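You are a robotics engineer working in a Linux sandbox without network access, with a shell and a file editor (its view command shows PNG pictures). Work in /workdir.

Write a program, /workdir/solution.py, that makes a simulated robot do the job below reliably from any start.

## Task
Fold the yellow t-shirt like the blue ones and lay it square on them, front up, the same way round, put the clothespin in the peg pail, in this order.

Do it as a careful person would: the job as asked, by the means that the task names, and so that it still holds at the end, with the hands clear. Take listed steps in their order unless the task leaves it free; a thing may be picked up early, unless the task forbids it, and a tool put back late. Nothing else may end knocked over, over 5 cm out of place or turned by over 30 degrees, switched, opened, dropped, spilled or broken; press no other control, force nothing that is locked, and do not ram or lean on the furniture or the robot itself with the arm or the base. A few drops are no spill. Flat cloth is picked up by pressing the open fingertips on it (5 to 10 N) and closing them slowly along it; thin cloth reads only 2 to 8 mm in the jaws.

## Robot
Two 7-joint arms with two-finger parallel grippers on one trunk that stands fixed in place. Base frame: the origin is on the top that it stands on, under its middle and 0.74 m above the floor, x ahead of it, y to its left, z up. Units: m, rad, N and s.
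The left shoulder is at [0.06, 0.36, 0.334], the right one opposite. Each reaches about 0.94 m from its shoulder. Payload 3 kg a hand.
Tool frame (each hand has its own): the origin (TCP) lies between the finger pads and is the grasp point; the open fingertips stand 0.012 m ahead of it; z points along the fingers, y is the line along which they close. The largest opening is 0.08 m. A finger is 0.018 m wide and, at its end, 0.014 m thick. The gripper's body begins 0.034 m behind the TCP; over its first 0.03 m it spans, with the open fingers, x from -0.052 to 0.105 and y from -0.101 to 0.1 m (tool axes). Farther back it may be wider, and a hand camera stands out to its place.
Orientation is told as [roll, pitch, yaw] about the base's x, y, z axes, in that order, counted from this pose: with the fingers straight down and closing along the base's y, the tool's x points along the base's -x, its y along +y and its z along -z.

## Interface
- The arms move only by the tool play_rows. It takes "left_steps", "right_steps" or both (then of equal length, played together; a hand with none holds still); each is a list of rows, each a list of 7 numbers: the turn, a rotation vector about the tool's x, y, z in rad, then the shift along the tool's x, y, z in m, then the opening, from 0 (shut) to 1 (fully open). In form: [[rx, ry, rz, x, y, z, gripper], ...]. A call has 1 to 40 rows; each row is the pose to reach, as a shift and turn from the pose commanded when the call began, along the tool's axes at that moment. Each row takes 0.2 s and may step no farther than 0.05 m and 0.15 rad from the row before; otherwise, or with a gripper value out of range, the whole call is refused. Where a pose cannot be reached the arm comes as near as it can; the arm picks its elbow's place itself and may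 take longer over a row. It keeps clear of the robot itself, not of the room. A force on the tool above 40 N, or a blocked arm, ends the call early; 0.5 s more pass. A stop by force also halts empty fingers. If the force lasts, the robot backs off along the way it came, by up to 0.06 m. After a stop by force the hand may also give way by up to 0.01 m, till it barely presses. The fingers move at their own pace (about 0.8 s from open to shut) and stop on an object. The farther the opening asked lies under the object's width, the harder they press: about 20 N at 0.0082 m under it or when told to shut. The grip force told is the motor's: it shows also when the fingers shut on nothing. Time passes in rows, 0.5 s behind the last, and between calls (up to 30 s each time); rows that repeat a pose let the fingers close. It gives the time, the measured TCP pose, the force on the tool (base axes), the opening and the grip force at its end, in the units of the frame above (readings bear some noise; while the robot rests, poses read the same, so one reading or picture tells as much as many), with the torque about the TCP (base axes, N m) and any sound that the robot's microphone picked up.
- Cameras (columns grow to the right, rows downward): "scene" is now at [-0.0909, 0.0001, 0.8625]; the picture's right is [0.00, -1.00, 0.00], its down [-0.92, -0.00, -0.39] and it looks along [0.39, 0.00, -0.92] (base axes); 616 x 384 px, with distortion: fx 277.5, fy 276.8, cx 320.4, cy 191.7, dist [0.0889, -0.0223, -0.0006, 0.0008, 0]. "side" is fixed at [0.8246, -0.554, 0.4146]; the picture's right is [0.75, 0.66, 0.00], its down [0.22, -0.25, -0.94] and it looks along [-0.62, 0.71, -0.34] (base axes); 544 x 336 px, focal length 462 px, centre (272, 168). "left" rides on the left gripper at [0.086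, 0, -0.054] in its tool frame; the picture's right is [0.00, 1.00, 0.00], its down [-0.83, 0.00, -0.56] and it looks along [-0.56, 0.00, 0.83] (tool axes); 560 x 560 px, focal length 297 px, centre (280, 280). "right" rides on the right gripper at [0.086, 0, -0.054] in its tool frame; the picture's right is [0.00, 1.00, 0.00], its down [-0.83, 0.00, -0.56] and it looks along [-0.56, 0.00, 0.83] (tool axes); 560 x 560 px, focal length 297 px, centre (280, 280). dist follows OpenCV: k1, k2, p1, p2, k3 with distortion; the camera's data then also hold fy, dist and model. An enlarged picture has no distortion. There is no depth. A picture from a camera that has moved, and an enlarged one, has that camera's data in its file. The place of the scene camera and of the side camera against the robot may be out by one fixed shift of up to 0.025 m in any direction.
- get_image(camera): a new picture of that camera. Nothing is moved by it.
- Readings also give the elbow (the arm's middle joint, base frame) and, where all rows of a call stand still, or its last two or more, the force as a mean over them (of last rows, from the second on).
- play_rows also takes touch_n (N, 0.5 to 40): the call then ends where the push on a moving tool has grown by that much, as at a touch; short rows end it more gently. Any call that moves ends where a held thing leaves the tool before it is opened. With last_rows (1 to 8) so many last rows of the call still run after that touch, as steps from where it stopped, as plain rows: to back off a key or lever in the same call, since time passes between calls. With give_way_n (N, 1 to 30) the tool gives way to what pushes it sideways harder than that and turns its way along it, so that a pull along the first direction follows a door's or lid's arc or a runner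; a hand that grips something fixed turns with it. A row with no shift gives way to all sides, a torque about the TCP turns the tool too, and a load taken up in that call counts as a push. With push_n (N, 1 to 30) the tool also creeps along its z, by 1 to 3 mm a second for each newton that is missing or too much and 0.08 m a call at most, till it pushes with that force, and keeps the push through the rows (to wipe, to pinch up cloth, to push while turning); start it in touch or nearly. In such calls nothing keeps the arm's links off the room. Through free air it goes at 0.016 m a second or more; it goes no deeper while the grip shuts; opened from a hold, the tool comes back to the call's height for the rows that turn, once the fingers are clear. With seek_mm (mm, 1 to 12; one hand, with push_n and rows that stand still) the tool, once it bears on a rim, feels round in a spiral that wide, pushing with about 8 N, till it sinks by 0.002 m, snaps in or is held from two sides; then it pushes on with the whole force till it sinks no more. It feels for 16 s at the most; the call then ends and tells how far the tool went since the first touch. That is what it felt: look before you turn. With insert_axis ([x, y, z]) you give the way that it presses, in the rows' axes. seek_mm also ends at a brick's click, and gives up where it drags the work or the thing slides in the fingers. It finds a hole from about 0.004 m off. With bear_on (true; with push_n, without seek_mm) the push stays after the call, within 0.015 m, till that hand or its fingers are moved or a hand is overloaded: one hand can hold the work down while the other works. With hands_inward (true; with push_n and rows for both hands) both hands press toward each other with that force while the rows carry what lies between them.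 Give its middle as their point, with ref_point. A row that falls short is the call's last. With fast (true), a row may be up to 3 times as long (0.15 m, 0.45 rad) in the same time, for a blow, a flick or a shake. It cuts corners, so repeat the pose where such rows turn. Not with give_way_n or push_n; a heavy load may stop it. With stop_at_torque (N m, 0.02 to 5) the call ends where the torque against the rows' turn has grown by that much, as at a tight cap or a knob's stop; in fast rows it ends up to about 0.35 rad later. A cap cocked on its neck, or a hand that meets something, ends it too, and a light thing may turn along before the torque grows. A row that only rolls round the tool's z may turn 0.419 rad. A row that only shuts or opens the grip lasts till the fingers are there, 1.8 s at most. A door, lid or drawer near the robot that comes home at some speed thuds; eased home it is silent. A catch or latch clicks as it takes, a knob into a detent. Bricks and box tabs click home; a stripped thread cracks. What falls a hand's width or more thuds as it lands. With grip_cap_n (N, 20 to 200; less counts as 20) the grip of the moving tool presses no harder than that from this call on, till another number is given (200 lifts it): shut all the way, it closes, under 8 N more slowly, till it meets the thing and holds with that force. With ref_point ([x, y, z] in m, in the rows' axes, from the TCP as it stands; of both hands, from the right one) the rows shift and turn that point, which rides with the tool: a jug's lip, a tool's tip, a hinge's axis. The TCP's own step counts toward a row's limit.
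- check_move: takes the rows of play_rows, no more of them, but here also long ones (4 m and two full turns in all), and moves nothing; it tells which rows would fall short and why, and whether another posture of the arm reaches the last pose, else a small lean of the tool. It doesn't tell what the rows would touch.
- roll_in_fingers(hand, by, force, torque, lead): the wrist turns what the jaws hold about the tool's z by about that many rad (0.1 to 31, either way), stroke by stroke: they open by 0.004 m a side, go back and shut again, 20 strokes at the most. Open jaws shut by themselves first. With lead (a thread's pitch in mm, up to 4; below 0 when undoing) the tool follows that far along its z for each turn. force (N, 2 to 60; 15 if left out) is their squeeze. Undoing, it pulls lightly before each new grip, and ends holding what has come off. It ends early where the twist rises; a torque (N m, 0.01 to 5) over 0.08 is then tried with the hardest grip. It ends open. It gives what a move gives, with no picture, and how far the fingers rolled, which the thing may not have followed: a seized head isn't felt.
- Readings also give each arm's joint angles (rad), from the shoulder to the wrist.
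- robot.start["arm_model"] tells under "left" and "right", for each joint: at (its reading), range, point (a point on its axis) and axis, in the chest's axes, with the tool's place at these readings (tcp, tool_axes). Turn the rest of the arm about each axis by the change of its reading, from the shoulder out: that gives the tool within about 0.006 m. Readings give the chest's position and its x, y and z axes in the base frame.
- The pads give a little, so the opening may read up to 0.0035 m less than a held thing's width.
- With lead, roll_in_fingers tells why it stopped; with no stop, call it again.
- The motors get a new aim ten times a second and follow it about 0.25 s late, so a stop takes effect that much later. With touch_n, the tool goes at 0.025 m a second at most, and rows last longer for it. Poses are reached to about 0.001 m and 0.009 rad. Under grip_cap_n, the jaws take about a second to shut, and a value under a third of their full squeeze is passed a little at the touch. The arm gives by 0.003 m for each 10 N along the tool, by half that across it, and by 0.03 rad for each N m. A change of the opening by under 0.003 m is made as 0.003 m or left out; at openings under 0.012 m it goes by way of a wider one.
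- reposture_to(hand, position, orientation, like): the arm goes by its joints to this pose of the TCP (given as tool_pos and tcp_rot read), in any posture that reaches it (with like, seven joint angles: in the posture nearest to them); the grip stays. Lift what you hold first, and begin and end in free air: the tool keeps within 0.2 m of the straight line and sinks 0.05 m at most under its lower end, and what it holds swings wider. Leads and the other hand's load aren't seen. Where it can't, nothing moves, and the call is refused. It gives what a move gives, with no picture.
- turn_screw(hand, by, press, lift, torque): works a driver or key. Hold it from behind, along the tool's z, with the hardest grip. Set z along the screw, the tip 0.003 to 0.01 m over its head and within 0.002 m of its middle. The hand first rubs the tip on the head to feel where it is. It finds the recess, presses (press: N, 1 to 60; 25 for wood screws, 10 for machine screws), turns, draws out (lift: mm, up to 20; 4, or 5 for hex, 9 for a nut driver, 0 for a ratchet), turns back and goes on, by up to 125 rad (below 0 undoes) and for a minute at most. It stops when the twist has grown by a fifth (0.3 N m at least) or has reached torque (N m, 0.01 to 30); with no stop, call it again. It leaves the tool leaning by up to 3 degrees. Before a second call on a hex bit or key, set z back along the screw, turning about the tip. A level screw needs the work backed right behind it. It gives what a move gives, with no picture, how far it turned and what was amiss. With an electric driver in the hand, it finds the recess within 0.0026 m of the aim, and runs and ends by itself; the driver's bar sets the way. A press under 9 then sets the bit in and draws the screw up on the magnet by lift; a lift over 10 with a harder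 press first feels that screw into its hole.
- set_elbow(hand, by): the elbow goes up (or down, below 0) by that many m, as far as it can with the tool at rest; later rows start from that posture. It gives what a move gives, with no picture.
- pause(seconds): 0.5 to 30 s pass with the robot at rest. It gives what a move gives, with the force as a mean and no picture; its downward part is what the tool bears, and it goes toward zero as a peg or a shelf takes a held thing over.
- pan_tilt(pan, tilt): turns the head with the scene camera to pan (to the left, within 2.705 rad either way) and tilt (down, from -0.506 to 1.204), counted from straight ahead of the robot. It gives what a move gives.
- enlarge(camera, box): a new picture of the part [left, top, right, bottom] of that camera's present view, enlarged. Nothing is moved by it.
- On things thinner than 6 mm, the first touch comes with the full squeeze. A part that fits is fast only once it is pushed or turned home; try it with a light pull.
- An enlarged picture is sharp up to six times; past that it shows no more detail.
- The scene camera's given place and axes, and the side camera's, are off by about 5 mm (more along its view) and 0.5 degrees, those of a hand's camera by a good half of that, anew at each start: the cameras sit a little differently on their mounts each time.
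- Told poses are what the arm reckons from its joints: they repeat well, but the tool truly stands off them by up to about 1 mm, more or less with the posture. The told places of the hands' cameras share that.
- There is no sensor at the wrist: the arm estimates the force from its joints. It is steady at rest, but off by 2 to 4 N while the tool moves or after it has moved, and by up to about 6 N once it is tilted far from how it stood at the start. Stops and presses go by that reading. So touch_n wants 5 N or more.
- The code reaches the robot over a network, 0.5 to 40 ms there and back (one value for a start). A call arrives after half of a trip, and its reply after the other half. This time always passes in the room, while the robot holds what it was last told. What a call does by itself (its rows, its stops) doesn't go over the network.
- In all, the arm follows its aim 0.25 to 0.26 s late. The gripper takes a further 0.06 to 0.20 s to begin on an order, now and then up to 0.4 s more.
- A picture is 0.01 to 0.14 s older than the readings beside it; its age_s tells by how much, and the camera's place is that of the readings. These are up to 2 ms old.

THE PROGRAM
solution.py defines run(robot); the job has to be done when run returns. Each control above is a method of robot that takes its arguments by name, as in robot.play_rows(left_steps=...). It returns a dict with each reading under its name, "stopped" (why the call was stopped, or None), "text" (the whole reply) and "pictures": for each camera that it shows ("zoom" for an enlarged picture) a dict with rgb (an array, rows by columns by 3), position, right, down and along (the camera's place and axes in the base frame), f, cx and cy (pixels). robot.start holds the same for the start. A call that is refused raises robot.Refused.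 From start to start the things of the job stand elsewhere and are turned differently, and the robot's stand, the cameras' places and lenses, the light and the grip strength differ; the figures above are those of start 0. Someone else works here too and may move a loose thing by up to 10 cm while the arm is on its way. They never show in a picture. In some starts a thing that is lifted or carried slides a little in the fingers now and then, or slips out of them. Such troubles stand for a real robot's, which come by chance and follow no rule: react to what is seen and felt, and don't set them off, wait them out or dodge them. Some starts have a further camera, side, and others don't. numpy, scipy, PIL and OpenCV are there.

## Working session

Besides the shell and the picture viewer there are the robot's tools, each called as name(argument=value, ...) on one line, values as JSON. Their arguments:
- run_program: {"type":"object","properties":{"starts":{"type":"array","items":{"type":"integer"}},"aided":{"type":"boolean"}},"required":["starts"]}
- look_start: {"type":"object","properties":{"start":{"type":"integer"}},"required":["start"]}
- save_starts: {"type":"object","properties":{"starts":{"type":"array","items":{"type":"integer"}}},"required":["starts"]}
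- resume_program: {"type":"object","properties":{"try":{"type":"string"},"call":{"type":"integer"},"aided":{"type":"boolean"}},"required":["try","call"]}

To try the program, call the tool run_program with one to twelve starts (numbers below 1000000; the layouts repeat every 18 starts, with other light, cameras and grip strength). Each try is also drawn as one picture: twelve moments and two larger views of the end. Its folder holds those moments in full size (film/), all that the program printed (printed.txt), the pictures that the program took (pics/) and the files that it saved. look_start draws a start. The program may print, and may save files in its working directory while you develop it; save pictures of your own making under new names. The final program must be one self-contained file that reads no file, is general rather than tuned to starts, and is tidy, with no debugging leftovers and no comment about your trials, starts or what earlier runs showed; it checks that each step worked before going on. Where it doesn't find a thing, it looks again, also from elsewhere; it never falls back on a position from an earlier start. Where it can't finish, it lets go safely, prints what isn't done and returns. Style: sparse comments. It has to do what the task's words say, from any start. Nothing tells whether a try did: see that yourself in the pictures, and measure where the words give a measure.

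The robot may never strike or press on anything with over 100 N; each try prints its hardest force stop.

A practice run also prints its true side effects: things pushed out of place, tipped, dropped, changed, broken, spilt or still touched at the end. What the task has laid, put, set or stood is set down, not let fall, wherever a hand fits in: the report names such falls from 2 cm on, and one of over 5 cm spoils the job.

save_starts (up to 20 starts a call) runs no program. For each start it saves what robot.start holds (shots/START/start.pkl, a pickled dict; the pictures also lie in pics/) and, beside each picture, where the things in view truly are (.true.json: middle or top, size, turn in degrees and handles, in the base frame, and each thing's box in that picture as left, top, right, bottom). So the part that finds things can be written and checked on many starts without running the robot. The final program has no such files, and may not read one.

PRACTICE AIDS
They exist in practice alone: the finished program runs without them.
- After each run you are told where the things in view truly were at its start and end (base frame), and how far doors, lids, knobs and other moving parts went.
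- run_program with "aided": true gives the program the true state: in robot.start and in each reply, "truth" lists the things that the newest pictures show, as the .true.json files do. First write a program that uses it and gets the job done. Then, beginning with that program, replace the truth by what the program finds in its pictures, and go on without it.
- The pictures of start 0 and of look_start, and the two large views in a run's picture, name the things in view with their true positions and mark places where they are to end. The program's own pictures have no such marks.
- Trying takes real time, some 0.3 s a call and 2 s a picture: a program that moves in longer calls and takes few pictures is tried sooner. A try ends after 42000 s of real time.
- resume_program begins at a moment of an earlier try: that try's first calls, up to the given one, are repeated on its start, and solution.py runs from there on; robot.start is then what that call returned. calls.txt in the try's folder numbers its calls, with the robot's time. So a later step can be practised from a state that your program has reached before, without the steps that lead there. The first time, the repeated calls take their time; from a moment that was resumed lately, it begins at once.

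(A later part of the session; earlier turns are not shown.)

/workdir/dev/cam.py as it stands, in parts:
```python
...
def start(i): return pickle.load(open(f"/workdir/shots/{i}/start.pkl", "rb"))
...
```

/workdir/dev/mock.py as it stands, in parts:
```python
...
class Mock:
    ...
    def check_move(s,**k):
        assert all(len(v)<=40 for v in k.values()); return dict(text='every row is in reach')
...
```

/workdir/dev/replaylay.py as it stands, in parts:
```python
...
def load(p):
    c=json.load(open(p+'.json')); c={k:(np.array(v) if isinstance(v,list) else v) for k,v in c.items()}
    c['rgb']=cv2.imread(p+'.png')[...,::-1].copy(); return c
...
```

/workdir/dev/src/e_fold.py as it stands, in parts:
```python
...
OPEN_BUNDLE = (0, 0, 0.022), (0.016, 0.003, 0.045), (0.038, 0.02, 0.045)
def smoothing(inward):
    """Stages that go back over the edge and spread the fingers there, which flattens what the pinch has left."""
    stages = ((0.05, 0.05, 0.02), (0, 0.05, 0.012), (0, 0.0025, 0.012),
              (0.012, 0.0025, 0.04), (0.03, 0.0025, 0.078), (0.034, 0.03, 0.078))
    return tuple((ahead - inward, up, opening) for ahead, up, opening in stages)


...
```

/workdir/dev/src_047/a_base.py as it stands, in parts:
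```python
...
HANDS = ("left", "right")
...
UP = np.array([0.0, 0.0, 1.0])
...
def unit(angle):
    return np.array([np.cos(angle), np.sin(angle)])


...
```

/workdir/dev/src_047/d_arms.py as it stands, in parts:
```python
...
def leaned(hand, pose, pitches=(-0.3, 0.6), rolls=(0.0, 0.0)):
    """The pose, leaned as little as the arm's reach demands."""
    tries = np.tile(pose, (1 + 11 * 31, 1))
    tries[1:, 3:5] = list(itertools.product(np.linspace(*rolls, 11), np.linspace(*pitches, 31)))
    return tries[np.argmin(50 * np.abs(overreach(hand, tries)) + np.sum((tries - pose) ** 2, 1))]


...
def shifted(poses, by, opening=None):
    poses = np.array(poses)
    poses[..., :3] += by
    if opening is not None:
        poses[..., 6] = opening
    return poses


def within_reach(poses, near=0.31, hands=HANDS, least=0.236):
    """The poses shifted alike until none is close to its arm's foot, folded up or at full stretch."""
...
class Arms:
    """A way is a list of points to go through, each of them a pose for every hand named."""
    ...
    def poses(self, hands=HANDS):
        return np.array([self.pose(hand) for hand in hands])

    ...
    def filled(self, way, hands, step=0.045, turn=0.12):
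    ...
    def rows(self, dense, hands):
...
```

run_program(starts=[181,191,194,209,197,187,180,190,183,199,186,212])

```text
start 181: the program ran to its end; ended at 280 s after 175 calls; force stops 0; side effects: none; picture: runs/048_start181/film.png
truly, at the start (base frame, m): small yellow t-shirt middle [0.376, -0.198, 0.002], its own corners (two of the hem, then the upper outer ends) [[0.607, -0.365, 0.002], [0.608, -0.032, 0.002], [0.262, 0.055, 0.003], [0.261, -0.45, 0.003]], the middle of its top edge [0.173, -0.197, 0.002], 100% lying open; clothespin middle [0.085, 0.127, 0.005], turned -64.0 degrees; peg pail middle [0.218, 0.263, 0.043], turned -6.0 degrees; small folded blue t-shirt middle [0.485, 0.231, 0.031], turned 102.0 degrees; small folded blue t-shirt middle [0.475, 0.219, 0.01], turned 99.0 degrees
truly, at the end (base frame, m): small yellow t-shirt middle [0.494, 0.233, 0.055], its own corners (two of the hem, then the upper outer ends) [[0.411, 0.212, 0.056], [0.407, 0.232, 0.056], [0.469, 0.163, 0.059], [0.47, 0.289, 0.05]], the middle of its top edge [0.398, 0.209, 0.043], 24% lying open; clothespin middle [0.085, 0.127, 0.005], turned -64.0 degrees; peg pail middle [0.218, 0.263, 0.043], turned -6.0 degrees; small folded blue t-shirt middle [0.485, 0.231, 0.031], turned 102.0 degrees; small folded blue t-shirt middle [0.475, 0.219, 0.01], turned 99.0 degrees
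lay on pile: a hand didn't get where it should
lay on pile: the blue pile is not in view
lay on pile: the blue pile is not in view
lay on pile: the blue pile is not in view
not done: laying the shirt on the pile, putting the clothespin in the pail

start 191: the program ran to its end; ended at 193 s after 112 calls; force stops 1, the hardest at 40 N; side effects: none; picture: runs/048_start191/film.png
truly, at the start (base frame, m): small yellow t-shirt middle [0.317, 0.119, 0.002], its own corners (two of the hem, then the upper outer ends) [[0.393, -0.157, 0.002], [0.602, 0.103, 0.002], [0.387, 0.387, 0.003], [0.07, -0.006, 0.003]], the middle of its top edge [0.16, 0.246, 0.002], 100% lying open; clothespin middle [0.28, 0.48, 0.005], turned 73.0 degrees; peg pail middle [0.493, 0.562, 0.043], turned 46.0 degrees
truly, at the end (base frame, m): small yellow t-shirt middle [0.683, 0.4, 0.055], its own corners (two of the hem, then the upper outer ends) [[0.584, 0.416, 0.045], [0.608, 0.452, 0.057], [0.673, 0.353, 0.05], [0.676, 0.471, 0.058]], the middle of its top edge [0.601, 0.452, 0.044], 24% lying open; clothespin middle [0.488, 0.563, 0.009], turned 32.0 degrees; peg pail middle [0.493, 0.562, 0.043], turned 46.0 degrees; small folded blue t-shirt middle [0.684, 0.401, 0.031], turned 67.0 degrees; small folded blue t-shirt middle [0.672, 0.401, 0.01], turned 64.0 degrees
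done: the shirt lies square on the pile
done: the clothespin is in the pail

start 194: the program ran to its end; ended at 206 s after 115 calls; force stops 0; side effects: none; picture: runs/048_start194/film.png
truly, at the start (base frame, m): small yellow t-shirt middle [0.366, -0.149, 0.002], its own corners (two of the hem, then the upper outer ends) [[0.604, -0.307, 0.002], [0.591, 0.026, 0.002], [0.242, 0.098, 0.003], [0.261, -0.406, 0.003]], the middle of its top edge [0.163, -0.157, 0.002], 100% lying open; clothespin middle [0.197, 0.093, 0.005], turned -135.0 degrees; peg pail middle [0.249, 0.316, 0.043], turned -100.0 degrees; small folded blue t-shirt middle [0.488, 0.251, 0.031], turned 92.0 degrees; small folded blue t-shirt middle [0.477, 0.245, 0.01], turned 90.0 degrees
truly, at the end (base frame, m): small yellow t-shirt middle [0.493, 0.25, 0.055], its own corners (two of the hem, then the upper outer ends) [[0.404, 0.225, 0.051], [0.4, 0.262, 0.049], [0.465, 0.185, 0.058], [0.513, 0.241, 0.049]], the middle of its top edge [0.395, 0.235, 0.049], 24% lying open; clothespin middle [0.243, 0.319, 0.009], turned -32.0 degrees; peg pail middle [0.249, 0.316, 0.043], turned -100.0 degrees; small folded blue t-shirt middle [0.488, 0.251, 0.031], turned 93.0 degrees; small folded blue t-shirt middle [0.477, 0.245, 0.01], turned 90.0 degrees
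done: the shirt lies square on the pile
done: the clothespin is in the pail

start 209: the program ran to its end; ended at 210 s after 116 calls; force stops 0; side effects: none; picture: runs/048_start209/film.png
truly, at the start (base frame, m): small yellow t-shirt middle [0.317, 0.119, 0.002], its own corners (two of the hem, then the upper outer ends) [[0.393, -0.156, 0.002], [0.602, 0.103, 0.002], [0.387, 0.387, 0.003], [0.07, -0.006, 0.003]], the middle of its top edge [0.16, 0.246, 0.002], 100% lying open; clothespin middle [0.28, 0.48, 0.005], turned 73.0 degrees; peg pail middle [0.493, 0.562, 0.043], turned 46.0 degrees
truly, at the end (base frame, m): small yellow t-shirt middle [0.687, 0.39, 0.055], its own corners (two of the hem, then the upper outer ends) [[0.591, 0.407, 0.05], [0.613, 0.427, 0.053], [0.643, 0.355, 0.05], [0.674, 0.454, 0.06]], the middle of its top edge [0.588, 0.43, 0.043], 26% lying open; clothespin middle [0.491, 0.556, 0.009], turned 34.0 degrees; peg pail middle [0.493, 0.562, 0.043], turned 46.0 degrees; small folded blue t-shirt middle [0.683, 0.401, 0.031], turned 67.0 degrees; small folded blue t-shirt middle [0.672, 0.401, 0.01], turned 64.0 degrees
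done: the shirt lies square on the pile
done: the clothespin is in the pail

start 197: the program ran to its end; ended at 195 s after 138 calls; force stops 2, the hardest at 40 N; side effects: none; picture: runs/048_start197/film.png
truly, at the start (base frame, m): small yellow t-shirt middle [0.356, -0.142, 0.002], its own corners (two of the hem, then the upper outer ends) [[0.591, -0.303, 0.002], [0.583, 0.03, 0.002], [0.235, 0.107, 0.003], [0.247, -0.397, 0.002]], the middle of its top edge [0.153, -0.147, 0.002], 100% lying open; clothespin middle [0.01, 0.203, 0.005], turned -32.0 degrees; peg pail middle [0.247, 0.377, 0.043], turned 103.0 degrees; small folded blue t-shirt middle [0.491, 0.221, 0.031], turned 100.0 degrees; small folded blue t-shirt middle [0.48, 0.209, 0.01], turned 97.0 degrees
truly, at the end (base frame, m): small yellow t-shirt middle [0.501, 0.219, 0.054], its own corners (two of the hem, then the upper outer ends) [[0.417, 0.185, 0.053], [0.41, 0.225, 0.05], [0.478, 0.164, 0.056], [0.48, 0.273, 0.05]], the middle of its top edge [0.404, 0.191, 0.045], 25% lying open; clothespin middle [0.25, 0.384, 0.01], turned -30.0 degrees; peg pail middle [0.247, 0.377, 0.043], turned 103.0 degrees; small folded blue t-shirt middle [0.491, 0.221, 0.031], turned 100.0 degrees; small folded blue t-shirt middle [0.48, 0.209, 0.01], turned 97.0 degrees
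done: the shirt lies square on the pile
done: the clothespin is in the pail

start 187: the program ran to its end; ended at 197 s after 108 calls; force stops 0; side effects: none; picture: runs/048_start187/film.png
truly, at the start (base frame, m): small yellow t-shirt middle [0.339, 0.109, 0.002], its own corners (two of the hem, then the upper outer ends) [[0.408, -0.168, 0.002], [0.623, 0.086, 0.002], [0.414, 0.375, 0.003], [0.089, -0.01, 0.003]], the middle of its top edge [0.184, 0.24, 0.002], 100% lying open; clothespin middle [0.219, 0.595, 0.005], turned 127.0 degrees; peg pail middle [0.41, 0.525, 0.043], turned -109.0 degrees; small folded blue t-shirt middle [0.703, 0.369, 0.031], turned 57.0 degrees; small folded blue t-shirt middle [0.687, 0.368, 0.01], turned 54.0 degrees
truly, at the end (base frame, m): small yellow t-shirt middle [0.708, 0.365, 0.054], its own corners (two of the hem, then the upper outer ends) [[0.622, 0.401, 0.049], [0.636, 0.422, 0.058], [0.719, 0.402, 0.051], [0.71, 0.437, 0.058]], the middle of its top edge [0.622, 0.424, 0.044], 25% lying open; clothespin middle [0.394, 0.542, 0.009], turned 40.0 degrees; peg pail middle [0.41, 0.525, 0.043], turned -109.0 degrees; small folded blue t-shirt middle [0.703, 0.369, 0.031], turned 57.0 degrees; small folded blue t-shirt middle [0.687, 0.368, 0.01], turned 54.0 degrees
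done: the shirt lies square on the pile
done: the clothespin is in the pail

start 180: the program ran to its end; ended at 195 s after 115 calls; force stops 0; side effects: none; picture: runs/048_start180/film.png
truly, at the start (base frame, m): small yellow t-shirt middle [0.354, -0.155, 0.002], its own corners (two of the hem, then the upper outer ends) [[0.605, -0.291, 0.002], [0.563, 0.039, 0.002], [0.208, 0.081, 0.003], [0.272, -0.419, 0.003]], the middle of its top edge [0.153, -0.18, 0.002], 100% lying open; clothespin middle [0.006, 0.215, 0.005], turned -131.0 degrees; peg pail middle [0.199, 0.224, 0.043], turned 154.0 degrees; small folded blue t-shirt middle [0.488, 0.245, 0.031], turned 86.0 degrees; small folded blue t-shirt middle [0.478, 0.246, 0.01], turned 83.0 degrees
truly, at the end (base frame, m): small yellow t-shirt middle [0.493, 0.241, 0.054], its own corners (two of the hem, then the upper outer ends) [[0.388, 0.224, 0.051], [0.388, 0.268, 0.05], [0.459, 0.176, 0.057], [0.5, 0.262, 0.059]], the middle of its top edge [0.385, 0.254, 0.047], 26% lying open; clothespin middle [0.197, 0.225, 0.009], turned -58.0 degrees; peg pail middle [0.199, 0.224, 0.043], turned 154.0 degrees; small folded blue t-shirt middle [0.488, 0.245, 0.031], turned 86.0 degrees; small folded blue t-shirt middle [0.478, 0.246, 0.01], turned 83.0 degrees
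done: the shirt lies square on the pile
done: the clothespin is in the pail

start 190: the program ran to its end; ended at 197 s after 108 calls; force stops 0; side effects: none; picture: runs/048_start190/film.png
truly, at the start (base frame, m): small yellow t-shirt middle [0.339, 0.105, 0.002], its own corners (two of the hem, then the upper outer ends) [[0.385, -0.177, 0.002], [0.621, 0.058, 0.002], [0.437, 0.364, 0.003], [0.08, 0.008, 0.003]], the middle of its top edge [0.196, 0.248, 0.002], 100% lying open; clothespin middle [0.298, 0.483, 0.005], turned -27.0 degrees; peg pail middle [0.406, 0.596, 0.043], turned 78.0 degrees; small folded blue t-shirt middle [0.604, 0.413, 0.031], turned 30.0 degrees; small folded blue t-shirt middle [0.598, 0.42, 0.01], turned 28.0 degrees
truly, at the end (base frame, m): small yellow t-shirt middle [0.609, 0.393, 0.055], its own corners (two of the hem, then the upper outer ends) [[0.555, 0.474, 0.043], [0.582, 0.491, 0.049], [0.571, 0.383, 0.058], [0.643, 0.453, 0.055]], the middle of its top edge [0.565, 0.479, 0.046], 24% lying open; clothespin middle [0.411, 0.586, 0.01], turned 24.0 degrees; peg pail middle [0.406, 0.596, 0.043], turned 78.0 degrees; small folded blue t-shirt middle [0.604, 0.414, 0.031], turned 30.0 degrees; small folded blue t-shirt middle [0.598, 0.421, 0.01], turned 28.0 degrees
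done: the shirt lies square on the pile
done: the clothespin is in the pail

start 183: the program ran to its end; ended at 205 s after 118 calls; force stops 0; side effects: none; picture: runs/048_start183/film.png
truly, at the start (base frame, m): small yellow t-shirt middle [0.374, -0.154, 0.002], its own corners (two of the hem, then the upper outer ends) [[0.576, -0.356, 0.002], [0.629, -0.027, 0.002], [0.301, 0.113, 0.003], [0.22, -0.385, 0.003]], the middle of its top edge [0.174, -0.122, 0.002], 100% lying open; clothespin middle [0.002, 0.194, 0.005], turned 46.0 degrees; peg pail middle [0.248, 0.343, 0.043], turned 65.0 degrees; small folded blue t-shirt middle [0.515, 0.28, 0.031], turned 81.0 degrees; small folded blue t-shirt middle [0.505, 0.284, 0.01], turned 79.0 degrees
truly, at the end (base frame, m): small yellow t-shirt middle [0.529, 0.279, 0.055], its own corners (two of the hem, then the upper outer ends) [[0.44, 0.287, 0.058], [0.442, 0.309, 0.053], [0.496, 0.218, 0.06], [0.547, 0.276, 0.047]], the middle of its top edge [0.425, 0.296, 0.043], 25% lying open; clothespin middle [0.256, 0.345, 0.009], turned 155.0 degrees; peg pail middle [0.248, 0.343, 0.043], turned 65.0 degrees; small folded blue t-shirt middle [0.515, 0.28, 0.031], turned 81.0 degrees; small folded blue t-shirt middle [0.505, 0.284, 0.01], turned 79.0 degrees
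done: the shirt lies square on the pile
done: the clothespin is in the pail

start 199: the program ran to its end; ended at 218 s after 118 calls; force stops 0; side effects: none; picture: runs/048_start199/film.png
truly, at the start (base frame, m): small yellow t-shirt middle [0.376, -0.198, 0.002], its own corners (two of the hem, then the upper outer ends) [[0.607, -0.365, 0.002], [0.608, -0.032, 0.002], [0.262, 0.055, 0.003], [0.261, -0.45, 0.003]], the middle of its top edge [0.173, -0.197, 0.002], 100% lying open; clothespin middle [0.085, 0.127, 0.005], turned -64.0 degrees; peg pail middle [0.218, 0.263, 0.043], turned -6.0 degrees; small folded blue t-shirt middle [0.485, 0.231, 0.031], turned 102.0 degrees; small folded blue t-shirt middle [0.475, 0.219, 0.01], turned 99.0 degrees
truly, at the end (base frame, m): small yellow t-shirt middle [0.49, 0.23, 0.054], its own corners (two of the hem, then the upper outer ends) [[0.398, 0.209, 0.052], [0.396, 0.236, 0.049], [0.471, 0.155, 0.056], [0.455, 0.271, 0.05]], the middle of its top edge [0.387, 0.207, 0.044], 25% lying open; clothespin middle [0.221, 0.268, 0.009], turned -60.0 degrees; peg pail middle [0.218, 0.263, 0.043], turned -6.0 degrees; small folded blue t-shirt middle [0.485, 0.231, 0.031], turned 102.0 degrees; small folded blue t-shirt middle [0.475, 0.219, 0.01], turned 99.0 degrees
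done: the shirt lies square on the pile
done: the clothespin is in the pail

start 186: the program ran to its end; ended at 223 s after 122 calls; force stops 1, the hardest at 44 N; side effects: none; picture: runs/048_start186/film.png
truly, at the start (base frame, m): small yellow t-shirt middle [0.39, -0.174, 0.002], its own corners (two of the hem, then the upper outer ends) [[0.599, -0.368, 0.002], [0.64, -0.038, 0.002], [0.307, 0.09, 0.003], [0.245, -0.41, 0.003]], the middle of its top edge [0.189, -0.149, 0.002], 100% lying open; clothespin middle [0.171, 0.106, 0.005], turned -157.0 degrees; peg pail middle [0.197, 0.24, 0.043], turned 158.0 degrees; small folded blue t-shirt middle [0.445, 0.286, 0.031], turned 90.0 degrees; small folded blue t-shirt middle [0.435, 0.282, 0.01], turned 88.0 degrees
truly, at the end (base frame, m): small yellow t-shirt middle [0.45, 0.286, 0.055], its own corners (two of the hem, then the upper outer ends) [[0.356, 0.247, 0.058], [0.351, 0.301, 0.048], [0.427, 0.214, 0.056], [0.428, 0.34, 0.05]], the middle of its top edge [0.347, 0.278, 0.047], 24% lying open; clothespin middle [0.203, 0.232, 0.009], turned 117.0 degrees; peg pail middle [0.197, 0.24, 0.043], turned 158.0 degrees; small folded blue t-shirt middle [0.445, 0.286, 0.031], turned 90.0 degrees; small folded blue t-shirt middle [0.435, 0.282, 0.01], turned 88.0 degrees
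done: the shirt lies square on the pile
done: the clothespin is in the pail

start 212: the program ran to its end; ended at 197 s after 115 calls; force stops 0; side effects: none; picture: runs/048_start212/film.png
truly, at the start (base frame, m): small yellow t-shirt middle [0.366, -0.149, 0.002], its own corners (two of the hem, then the upper outer ends) [[0.604, -0.307, 0.002], [0.591, 0.026, 0.002], [0.242, 0.098, 0.003], [0.261, -0.406, 0.003]], the middle of its top edge [0.163, -0.157, 0.002], 100% lying open; clothespin middle [0.197, 0.093, 0.005], turned -135.0 degrees; peg pail middle [0.249, 0.316, 0.043], turned -100.0 degrees; small folded blue t-shirt middle [0.488, 0.251, 0.031], turned 93.0 degrees; small folded blue t-shirt middle [0.477, 0.246, 0.01], turned 90.0 degrees
truly, at the end (base frame, m): small yellow t-shirt middle [0.494, 0.25, 0.054], its own corners (two of the hem, then the upper outer ends) [[0.402, 0.214, 0.055], [0.401, 0.247, 0.052], [0.461, 0.182, 0.056], [0.503, 0.254, 0.047]], the middle of its top edge [0.387, 0.25, 0.043], 25% lying open; clothespin middle [0.25, 0.321, 0.009], turned -29.0 degrees; peg pail middle [0.249, 0.317, 0.043], turned -100.0 degrees; small folded blue t-shirt middle [0.488, 0.251, 0.031], turned 93.0 degrees; small folded blue t-shirt middle [0.477, 0.246, 0.01], turned 90.0 degrees
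done: the shirt lies square on the pile
done: the clothespin is in the pail
```

```bash
cd /workdir/dev; cp ../solution.py final_048.py; cp -r src src_048; sed -n 52,125p ../runs/048_start181/calls.txt | tr '\n' ';'; ls ../runs/048_start181/pics | grep png | tr '\n' ' '; ls ../runs/048_start181/film; for s in 191 194 209 197 187 180 190 183 199 186 212; do echo "$s: $(grep -v '^done' ../runs/048_start$s/printed.txt | tr '\n' '|')"; done
```

```text
52 107.0 s check_move;53 111.5 s play_rows;54 111.5 s get_image;55 111.7 s get_image;56 112.3 s check_move;57 114.0 s play_rows;58 114.1 s check_move;59 116.0 s play_rows;60 116.0 s get_image;61 116.2 s get_image;62 117.8 s play_rows;63 120.5 s play_rows;64 120.5 s check_move;65 121.9 s play_rows;66 121.9 s get_image;67 122.1 s get_image;68 124.3 s play_rows;69 126.8 s play_rows;70 126.8 s get_image;71 127.0 s get_image;72 129.3 s check_move;73 131.7 s play_rows;74 131.7 s get_image;75 131.9 s get_image;76 136.4 s play_rows;77 143.0 s play_rows;78 144.5 s play_rows;79 145.2 s play_rows;80 147.0 s play_rows;81 150.6 s reposture_to;82 152.9 s reposture_to;83 152.9 s check_move;84 156.9 s play_rows;85 156.9 s get_image;86 157.1 s get_image;87 161.5 s play_rows;88 161.5 s get_image;89 161.5 s get_image;90 161.5 s get_image;91 165.1 s play_rows;92 165.1 s get_image;93 165.1 s get_image;94 165.1 s get_image;95 169.8 s play_rows;96 169.8 s get_image;97 169.8 s get_image;98 169.8 s get_image;99 178.2 s play_rows;100 178.2 s get_image;101 178.3 s get_image;102 178.3 s get_image;103 182.4 s play_rows;104 182.4 s get_image;105 182.4 s get_image;106 182.5 s get_image;107 187.6 s play_rows;108 187.6 s get_image;109 187.6 s get_image;110 187.6 s get_image;111 190.2 s play_rows;112 192.3 s reposture_to;113 194.9 s reposture_to;114 194.9 s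 check_move;115 199.3 s play_rows;116 199.3 s get_image;117 199.4 s get_image;118 204.6 s play_rows;119 204.6 s get_image;120 204.6 s get_image;121 204.6 s get_image;122 208.2 s play_rows;123 208.2 s get_image;124 208.2 s get_image;125 208.2 s get_image;000_left.png 000_right.png 000_scene.png 000_side.png 002_scene.png 005_left.png 006_right.png 012_left.png 013_right.png 026_left.png 027_right.png 032_left.png 033_right.png 043_left.png 044_right.png 050_left.png 051_right.png 061_left.png 062_right.png 069_left.png 070_right.png 075_left.png 076_right.png 082_left.png 083_right.png 087_left.png 088_right.png 092_left.png 093_right.png 105_left.png 106_right.png 109_scene.png 110_left.png 111_right.png 113_scene.png 114_left.png 115_right.png 117_scene.png 118_left.png 119_right.png 121_scene.png 122_left.png 123_right.png 125_scene.png 126_left.png 127_right.png 129_scene.png 130_left.png 131_right.png 138_left.png 139_right.png 141_scene.png 142_left.png 143_right.png 145_scene.png 146_left.png 147_right.png 149_scene.png 150_left.png 151_right.png 153_scene.png 154_left.png 155_right.png 157_scene.png 158_left.png 159_right.png 161_scene.png 162_left.png 163_right.png 169_left.png 170_right.png 173_scene.png 174_left.png 175_right.png 177_scene.png 178_left.png 179_right.png 181_scene.png 182_left.png 183_right.png 185_scene.png 186_left.png 187_right.png 189_scene.png 190_left.png 191_right.png 193_scene.png 194_left.png 195_right.png 00_0s.png
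01_29s.png
02_53s.png
03_82s.png
04_111s.png
05_143s.png
06_162s.png
07_182s.png
08_208s.png
09_231s.png
10_255s.png
11_280s.png
191: 
194: 
209: 
197: 
187: 
180: 
190: 
183: 
199: 
186: 
212: 
```

View /workdir/runs/048_start181/film.png

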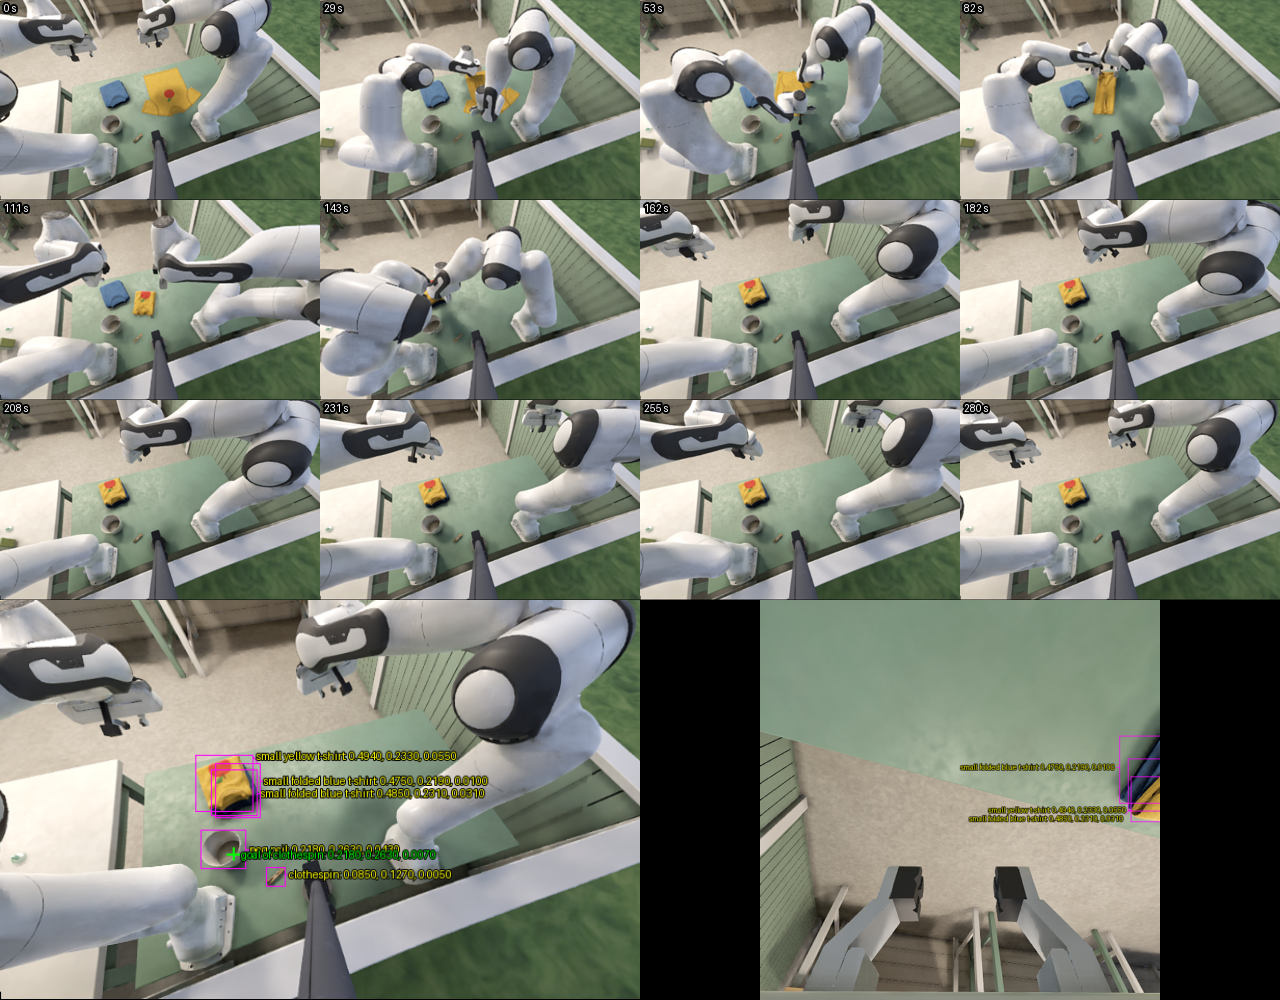

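```bash
cd /workdir/dev; cat > ../solution.py <<'E'
def run(robot):
    print(robot.start["text"][:2500])
    for k, v in robot.start.items():
        if k not in ("pictures", "text", "arm_model"):
            print(k, v)
E
python - <<'E'
import pickle,glob
s=pickle.load(open(sorted(glob.glob('/workdir/shots/*/start.pkl'))[0],'rb'))
for j in s['arm_model']['left']['joints'] if 'joints' in s['arm_model']['left'] else s['arm_model']['left']: print(j)
E
```

```text
at
range
point
axis
slides
tcp
tool_axes
```

resume_program(try="048_start181", call=77)

```text
start 181: the program ran to its end; ended at 139 s after 0 calls; force stops 0; side effects: none; picture: runs/049_start181/film.png
truly, at the start (base frame, m): small yellow t-shirt middle [0.376, -0.198, 0.002], its own corners (two of the hem, then the upper outer ends) [[0.607, -0.365, 0.002], [0.608, -0.032, 0.002], [0.262, 0.055, 0.003], [0.261, -0.45, 0.003]], the middle of its top edge [0.173, -0.197, 0.002], 100% lying open; clothespin middle [0.085, 0.127, 0.005], turned -64.0 degrees; peg pail middle [0.218, 0.263, 0.043], turned -6.0 degrees; small folded blue t-shirt middle [0.485, 0.231, 0.031], turned 102.0 degrees; small folded blue t-shirt middle [0.475, 0.219, 0.01], turned 99.0 degrees
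truly, at the end (base frame, m): small yellow t-shirt middle [0.493, 0.234, 0.054], its own corners (two of the hem, then the upper outer ends) [[0.409, 0.213, 0.057], [0.398, 0.23, 0.055], [0.472, 0.163, 0.061], [0.472, 0.28, 0.05]], the middle of its top edge [0.397, 0.21, 0.044], 24% lying open; clothespin middle [0.085, 0.127, 0.005], turned -64.0 degrees; peg pail middle [0.218, 0.263, 0.043], turned -6.0 degrees; small folded blue t-shirt middle [0.485, 0.231, 0.031], turned 102.0 degrees; small folded blue t-shirt middle [0.475, 0.219, 0.01], turned 99.0 degrees
time: 139.4
left_tool_pos: [0.3773, 0.2832, 0.0872]
left_tcp_rot: [-0.052, -0.203, -1.351]
left_contact_force: [1.5, -0.8, -0.9]
left_wrist_torque: [0.17, 0.2, -0.03]
left_opening: 0.0452
left_grasp_force: 0.0
left_joint angles: [-1.225, -0.503, 1.635, 2.833, 1.367, 0.71, -2.185]
left_elbow: [0.084, 0.185, 0.608]
left hand out of reach, approached as far as the arm can: row 4 (row 4: the arm would meet the other arm; short by 0.003 m and 0.017 rad)
right_tool_pos: [0.4051, 0.1464, 0.0902]
right_tcp_rot: [0.004, -0.281, 1.792]
right_contact_force: [0.4, -0.5, -1.0]
right_wrist_torque: [0.18, -0.01, 0.12]
right_opening: 0.0452
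right_grasp_force: 0.0
right_joint angles: [1.112, 0.522, -0.14, 2.068, 0.672, 0.445, -1.393]
right_elbow: [0.172, -0.1598, 0.5669]
left joints allow a turn about the tool's z of: [0.175, -1.222]
right joints allow a turn about the tool's z of: [0.0, -3.316]
chest position: [0.0002, 0.0001, 0.334]
chest axes: [[1.0, 0.0, 0.0], [0.0, 1.0, 0.0], [0.0, 0.0, 1.0]]
head pan, tilt: [-0.318, 1.096]
stopped None
time 139.4
left_tool_pos [0.3773, 0.2832, 0.0872]
left_tcp_rot [-0.052, -0.203, -1.351]
left_contact_force [1.5, -0.8, -0.9]
left_wrist_torque [0.17, 0.2, -0.03]
left_opening 0.0452
left_grasp_force 0.0
left_joint angles [-1.225, -0.503, 1.635, 2.833, 1.367, 0.71, -2.185]
left_elbow [0.084, 0.185, 0.608]
left hand out of reach, approached as far as the arm can row 4 (row 4: the arm would meet the other arm; short by 0.003 m and 0.017 rad)
right_tool_pos [0.4051, 0.1464, 0.0902]
right_tcp_rot [0.004, -0.281, 1.792]
right_contact_force [0.4, -0.5, -1.0]
right_wrist_torque [0.18, -0.01, 0.12]
right_opening 0.0452
right_grasp_force 0.0
right_joint angles [1.112, 0.522, -0.14, 2.068, 0.672, 0.445, -1.393]
right_elbow [0.172, -0.1598, 0.5669]
left joints allow a turn about the tool's z of [0.175, -1.222]
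right joints allow a turn about the tool's z of [0.0, -3.316]
chest position [0.0002, 0.0001, 0.334]
chest axes [[1.0, 0.0, 0.0], [0.0, 1.0, 0.0], [0.0, 0.0, 1.0]]
head pan, tilt [-0.318, 1.096]
```

View /workdir/runs/048_start181/film/05_143s.png

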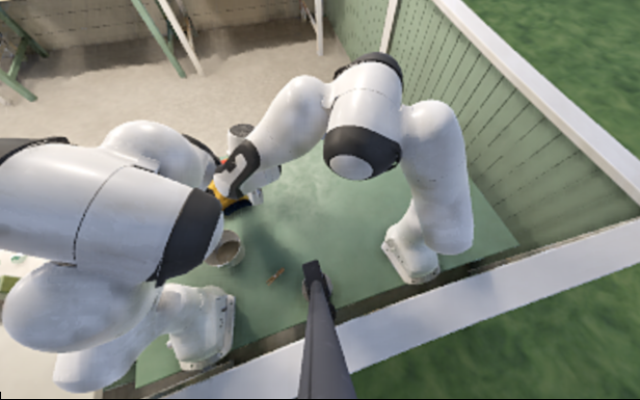

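```bash
cd /workdir/dev; cp final_048.py ../solution.py; diff -r src src_048 && echo src same; grep -n "def let_go" -A12 src/d_arms.py; grep -n "def withdraw" -A16 src/d_room.py; grep -n "let_go" src/*.py
cat > probe_letgo.py <<'E'

def run(robot):
    arms = Arms(robot)
    print(robot.start["text"][:900])
    outward = -unit(np.radians(13.0))
    start = arms.poses()
    across = np.append(start[0, :2] - start[1, :2], 0); across /= np.linalg.norm(across)
    def way(stages, give, apart):
        way = [[leaned(hand, shifted(pose, np.append(ahead * outward, up) + sign * apart * min(1, (i + 1) / 3) * across, opening),
                       pose[4] + give, pose[3] + [-0.3, 0.3])
                for hand, pose, sign in zip(HANDS, start, (1, -1))] for i, (ahead, up, opening) in enumerate(stages)]
        return way + [within_reach(shifted(way[-1], up * UP), 0, least=least) for up, least in ((0.02, 0.25), (0.07, 0.29))]
    for name, stages in (("full", OPEN_BUNDLE + smoothing(0.03)), ("open", OPEN_BUNDLE)):
        for give in ([-0.1, 0.1], [-0.1, 0.0]):
            for apart in (0, 0.005):
                w = way(stages, give, apart)
                text = robot.check_move(**arms.rows(arms.filled(w, HANDS, 0.03)[:40], HANDS))["text"]
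                print(name, give, apart, np.array(w)[2, :, 3:5].round(2).tolist(), "|", text[:420].replace("\n", " / "))
E
cat final_048.py probe_letgo.py > ../solution.py
```

```text
src same
225:    def let_go(self, outward, stages):
226-        """Opens while drawing the fingers off over the cloth's edge; a stage is (outward, up, opening)."""
227-        way = [[leaned(hand, shifted(pose, np.append(ahead * outward, up), opening),
228-                       pose[4] + [-0.1, 0.1], pose[3] + [-0.3, 0.3])
229-                for hand, pose in zip(HANDS, self.poses())] for ahead, up, opening in stages]
230-        way += [within_reach(shifted(way[-1], up * UP), 0, least=least) for up, least in ((0.02, 0.25), (0.07, 0.29))]
231-        self.go(way, step=0.03)
93:    def withdraw(self):
94-        """Sets down whatever the hands hold, opens them and takes them back to where they began."""
95-        arms = self.arms
96-        poses, holding = arms.poses(), [arms.holds(hand, ONE_LAYER) for hand in HANDS]
97-        low = [lowest_hand(pose, self.heights()) + 0.006 for pose in poses]
98-        poses[holding, 2] = np.minimum(poses[:, 2], low)[holding]
99-        if any(holding):
100-            with suppress(*arms.errors):
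101-                arms.go([poses], touch_n=10)
102-        with suppress(*arms.errors):
103-            arms.go([shifted(arms.poses(), 0, 0.034)] * 2)
104-        arms.home()
src/d_arms.py:225:    def let_go(self, outward, stages):
src/e_fold.py:109:        arms.let_go(-side * strip.axes[1], OPEN_SINGLE)
src/e_fold.py:138:        arms.let_go(-side * strip.axes[1], OPEN_SINGLE)
src/e_fold.py:175:        arms.let_go(-frame.axes[0], OPEN_COLLAR + smoothing(0.02))
src/e_fold.py:218:            arms.let_go(-frame.axes[0], OPEN_BUNDLE + smoothing(0.03))
src/e_fold.py:306:        arms.let_go(-room.pile.frame.axes[0], OPEN_BUNDLE + smoothing(0.03))
```

resume_program(try="048_start181", call=76)

```text
start 181: the program ran to its end; ended at 138 s after 8 calls; force stops 0; side effects: small tee is still touched; picture: runs/050_start181/film.png
truly, at the start (base frame, m): small yellow t-shirt middle [0.376, -0.198, 0.002], its own corners (two of the hem, then the upper outer ends) [[0.607, -0.365, 0.002], [0.608, -0.032, 0.002], [0.262, 0.055, 0.003], [0.261, -0.45, 0.003]], the middle of its top edge [0.173, -0.197, 0.002], 100% lying open; clothespin middle [0.085, 0.127, 0.005], turned -64.0 degrees; peg pail middle [0.218, 0.263, 0.043], turned -6.0 degrees; small folded blue t-shirt middle [0.485, 0.231, 0.031], turned 102.0 degrees; small folded blue t-shirt middle [0.475, 0.219, 0.01], turned 99.0 degrees
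truly, at the end (base frame, m): small yellow t-shirt middle [0.494, 0.234, 0.056], its own corners (two of the hem, then the upper outer ends) [[0.42, 0.209, 0.067], [0.411, 0.237, 0.073], [0.468, 0.164, 0.057], [0.471, 0.28, 0.05]], the middle of its top edge [0.415, 0.213, 0.078], 21% lying open; clothespin middle [0.085, 0.127, 0.005], turned -64.0 degrees; peg pail middle [0.218, 0.263, 0.043], turned -6.0 degrees; small folded blue t-shirt middle [0.485, 0.231, 0.031], turned 102.0 degrees; small folded blue t-shirt middle [0.475, 0.219, 0.01], turned 99.0 degrees
time: 137.4
left_tool_pos: [0.4122, 0.29, 0.0694]
left_tcp_rot: [0.004, -0.279, -1.356]
left_contact_force: [0.1, -1.7, 2.2]
left_wrist_torque: [-0.03, -0.1, 0.07]
left_opening: 0.005
left_grasp_force: 32.9
left_joint angles: [-1.679, -0.351, 1.995, 2.74, 1.443, 0.553, -2.363]
left_elbow: [0.15, 0.228, 0.619]
right_tool_pos: [0.4422, 0.1537, 0.07]
right_tcp_rot: [0.005, -0.281, 1.792]
right_contact_force: [1.4, -0.1, -0.2]
right_wrist_torque: [0.2, -0.02, 0.03]
right_opening: 0.007
right_grasp_force: 17.8
right_joint angles: [1.065, 0.628, -0.143, 1.943, 0.677, 0.482, -1.428]
right_elbow: [0.192, -0.1458, 0.5419]
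left joints allow a turn about the tool's z of: [1.222, -4.363]
right joints allow a turn about the tool's z of: [1.571, -3.316]
chest position: [0.0002, 0.0001, 0.334]
chest axes: [[1.0, 0.0, 0.0], [0.0, 1.0, 0.0], [0.0, 0.0, 1.0]]
head pan, tilt: [-0.318, 1.096]
full [-0.1, 0.1] 0 [[-0.06, -0.19], [0.0, -0.28]] | left hand would fall short: row 5 (row 5: the arm would meet the other arm; short by 0.01 m and 0.017 rad; another posture of the arm reaches the last pose)
full [-0.1, 0.1] 0.005 [[-0.12, -0.28], [0.0, -0.28]] | every row is in reach
full [-0.1, 0.0] 0 [[-0.12, -0.28], [0.0, -0.28]] | every row is in reach
full [-0.1, 0.0] 0.005 [[-0.12, -0.28], [0.0, -0.28]] | every row is in reach
open [-0.1, 0.1] 0 [[-0.06, -0.19], [0.0, -0.28]] | left hand would fall short: row 5 (row 5: the arm would meet the other arm; short by 0.019 m and 0.0 rad; another posture of the arm reaches the last pose)
open [-0.1, 0.1] 0.005 [[-0.12, -0.28], [0.0, -0.28]] | every row is in reach
open [-0.1, 0.0] 0 [[-0.12, -0.28], [0.0, -0.28]] | every row is in reach
open [-0.1, 0.0] 0.005 [[-0.12, -0.28], [0.0, -0.28]] | every row is in reach
```

```bash
cd /workdir/dev; cp final_048.py ../solution.py; ls ../runs | tail -3
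```

```text
048_start212
049_start181
050_start181
```

```bash
cd /workdir/dev; for s in 048_start186 048_start191 048_start197 047_start173 048_start212; do echo == $s; awk '{t=$2-p; p=$2; n=$4; gsub("play_rows","P",n); gsub("get_image","i",n); gsub("check_move","c",n); gsub("reposture_to","R",n); if(n=="P") printf "%sP%.1f ",$1,t; else printf "%s ",n}' ../runs/$s/calls.txt; echo; done; python verify.py 048 191 194 209 197 187 180 190 183 199 186 212
```

```text
== 048_start186
1P2.2 i c 4P4.2 i i c 8P3.8 9P1.1 i i 12P1.4 13P7.7 14P2.8 15P6.2 16P2.3 17P2.9 18P2.0 c 20P2.4 i i c 24P2.5 25P1.9 i i 28P1.5 29P2.8 30P4.5 31P2.0 c 33P2.5 i i c 37P5.3 c 39P2.1 i i 42P1.9 43P7.3 44P3.8 45P1.5 46P5.1 47P1.0 48P1.7 R R 51P4.2 i i R R c 57P5.4 i i c 61P2.5 c 63P2.1 i i 66P1.6 67P1.7 68P3.1 c 70P2.2 i i 73P2.1 74P3.7 i i c 78P2.4 i i 81P3.1 c 83P3.1 i i 86P2.2 87P4.3 c 89P1.9 i i 92P5.0 i i i R R R c c 101P3.5 i 103P2.9 c 105P7.5 i c 108P1.1 109P1.3 110P1.2 111P2.7 R c 114P4.8 i c 117P0.7 118P2.9 119P0.9 120P1.2 i 122P2.5 
== 048_start191
1P5.0 i c 4P3.8 i i c 8P3.6 9P1.1 i i 12P1.4 13P3.1 14P2.9 15P4.4 16P2.3 17P2.9 18P2.0 c 20P2.3 i i c 24P1.7 25P1.3 i i 28P1.4 29P2.5 30P3.8 31P6.6 c 33P1.8 i i c 37P5.4 c 39P1.4 i i 42P1.5 43P3.3 44P4.5 45P3.9 46P0.9 47P0.9 R R 50P4.7 i i R R c 56P4.5 i i c 60P1.8 c 62P1.6 i i 65P1.5 66P1.8 67P3.1 c 69P1.5 i i 72P2.2 73P4.2 i i c 77P3.0 i i 80P2.0 81P4.4 c 83P3.1 i i 86P5.9 i i i R R R c 94P6.1 i c 97P1.9 98P1.3 99P1.5 100P3.1 R c 103P4.4 i c 106P0.8 107P3.7 108P0.9 109P1.3 i 111P1.7 
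== 048_start197
1P2.2 i c 4P4.1 i i c 8P3.8 9P1.1 i i 12P1.5 13P2.1 14P3.3 15P2.1 16P2.8 17P5.8 18P2.4 19P3.0 20P2.1 c 22P2.3 i i c 26P1.7 27P1.7 i i 30P2.1 31P7.5 32P3.7 33P2.4 c 35P2.0 i i c 39P3.7 c 41P1.1 i i 44P1.5 45P7.8 46P5.0 47P4.9 c 49P2.7 i i R R c 55P4.5 i i c 59P1.7 c 61P1.8 i i 64P1.7 65P2.9 c 67P1.3 i i 70P2.0 71P2.5 i i c 75P2.5 i i 78P2.1 79P8.4 c 81P1.9 i i 84P3.9 i i i R R R c c c c c c c c c c c c c c c c c c c c c c c c c c c c 119P6.4 i c 122P1.1 123P1.4 124P1.1 125P2.8 R R R c 130P6.2 i c 133P0.7 134P3.3 135P0.9 136P1.2 i 138P1.7 
== 047_start173
1P4.8 i c 4P3.8 i i c 8P3.5 9P1.1 i i 12P1.5 13P7.8 14P2.9 15P4.3 16P2.4 17P2.9 18P2.1 c 20P2.3 i i c 24P1.8 25P1.4 i i 28P1.4 29P3.8 30P3.7 31P2.0 c 33P1.9 i i c 37P3.7 c 39P1.2 i i 42P1.4 43P7.7 44P4.3 45P3.8 46P0.9 47P1.0 R R 50P4.9 i i R R c 56P4.6 i i c 60P1.8 c 62P1.6 i i 65P1.6 66P2.0 67P6.9 c 69P1.3 i i 72P2.1 73P3.7 i i c 77P2.9 i i 80P3.0 c 82P3.1 i i 85P2.7 c 87P3.2 i i 90P2.0 91P8.4 c 93P2.4 i i 96P5.0 i i i R R R c 104P5.5 i c 107P1.2 108P1.3 109P1.1 110P3.3 R c 113P4.3 i c 116P0.8 117P3.9 118P0.9 119P1.4 i 121P1.8 
== 048_start212
1P2.2 i c 4P4.1 i i c 8P3.9 9P1.3 i i 12P1.5 13P2.7 14P2.5 15P5.9 16P3.1 17P3.7 18P2.1 c 20P2.3 i i c 24P1.7 25P1.5 i i 28P1.5 29P7.5 30P3.7 31P2.0 c 33P1.7 i i c 37P3.7 c 39P1.6 i i 42P1.8 43P3.1 44P4.1 45P4.9 46P0.9 47P0.9 R R 50P3.5 i i R R c 56P4.5 i i c 60P2.0 c 62P2.2 i i 65P1.6 66P2.1 c 68P1.7 i i 71P2.0 72P3.7 i i c 76P3.0 i i 79P2.4 c 81P2.3 i i 84P2.1 85P4.1 c 87P1.7 i i 90P4.1 i i i R R R c 98P4.1 i c 101P1.1 102P1.3 103P1.1 104P2.7 R c 107P6.1 i c 110P0.7 111P3.7 112P0.9 113P1.3 i 115P1.7 
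191 size diff -0.022 -0.008 edges collar -0.006 fold -0.016 sides -0.008 -0.000 turn -1.9 out 0.007
194 size diff -0.017 -0.012 edges collar -0.006 fold -0.011 sides -0.004 -0.008 turn +1.4 out 0.003
209 size diff -0.018 -0.007 edges collar -0.006 fold -0.011 sides -0.015 +0.008 turn +1.4 out 0.009
197 size diff -0.013 -0.010 edges collar -0.011 fold -0.002 sides -0.005 -0.005 turn -2.3 out 0.002
187 size diff -0.014 -0.006 edges collar -0.007 fold -0.008 sides -0.007 +0.001 turn +1.8 out 0.003
180 size diff -0.017 -0.006 edges collar -0.003 fold -0.013 sides -0.005 -0.000 turn -1.1 out 0.003
190 size diff -0.026 -0.010 edges collar -0.028 fold +0.002 sides -0.010 +0.000 turn -2.8 out 0.005
183 size diff -0.017 -0.006 edges collar -0.012 fold -0.005 sides -0.000 -0.006 turn -1.4 out 0.005
199 size diff -0.015 -0.009 edges collar -0.004 fold -0.011 sides -0.005 -0.004 turn -2.9 out 0.006
186 size diff -0.022 -0.011 edges collar -0.010 fold -0.012 sides -0.004 -0.007 turn -0.6 out -0.000
212 size diff -0.014 -0.010 edges collar -0.002 fold -0.012 sides -0.007 -0.003 turn +1.6 out 0.001
```

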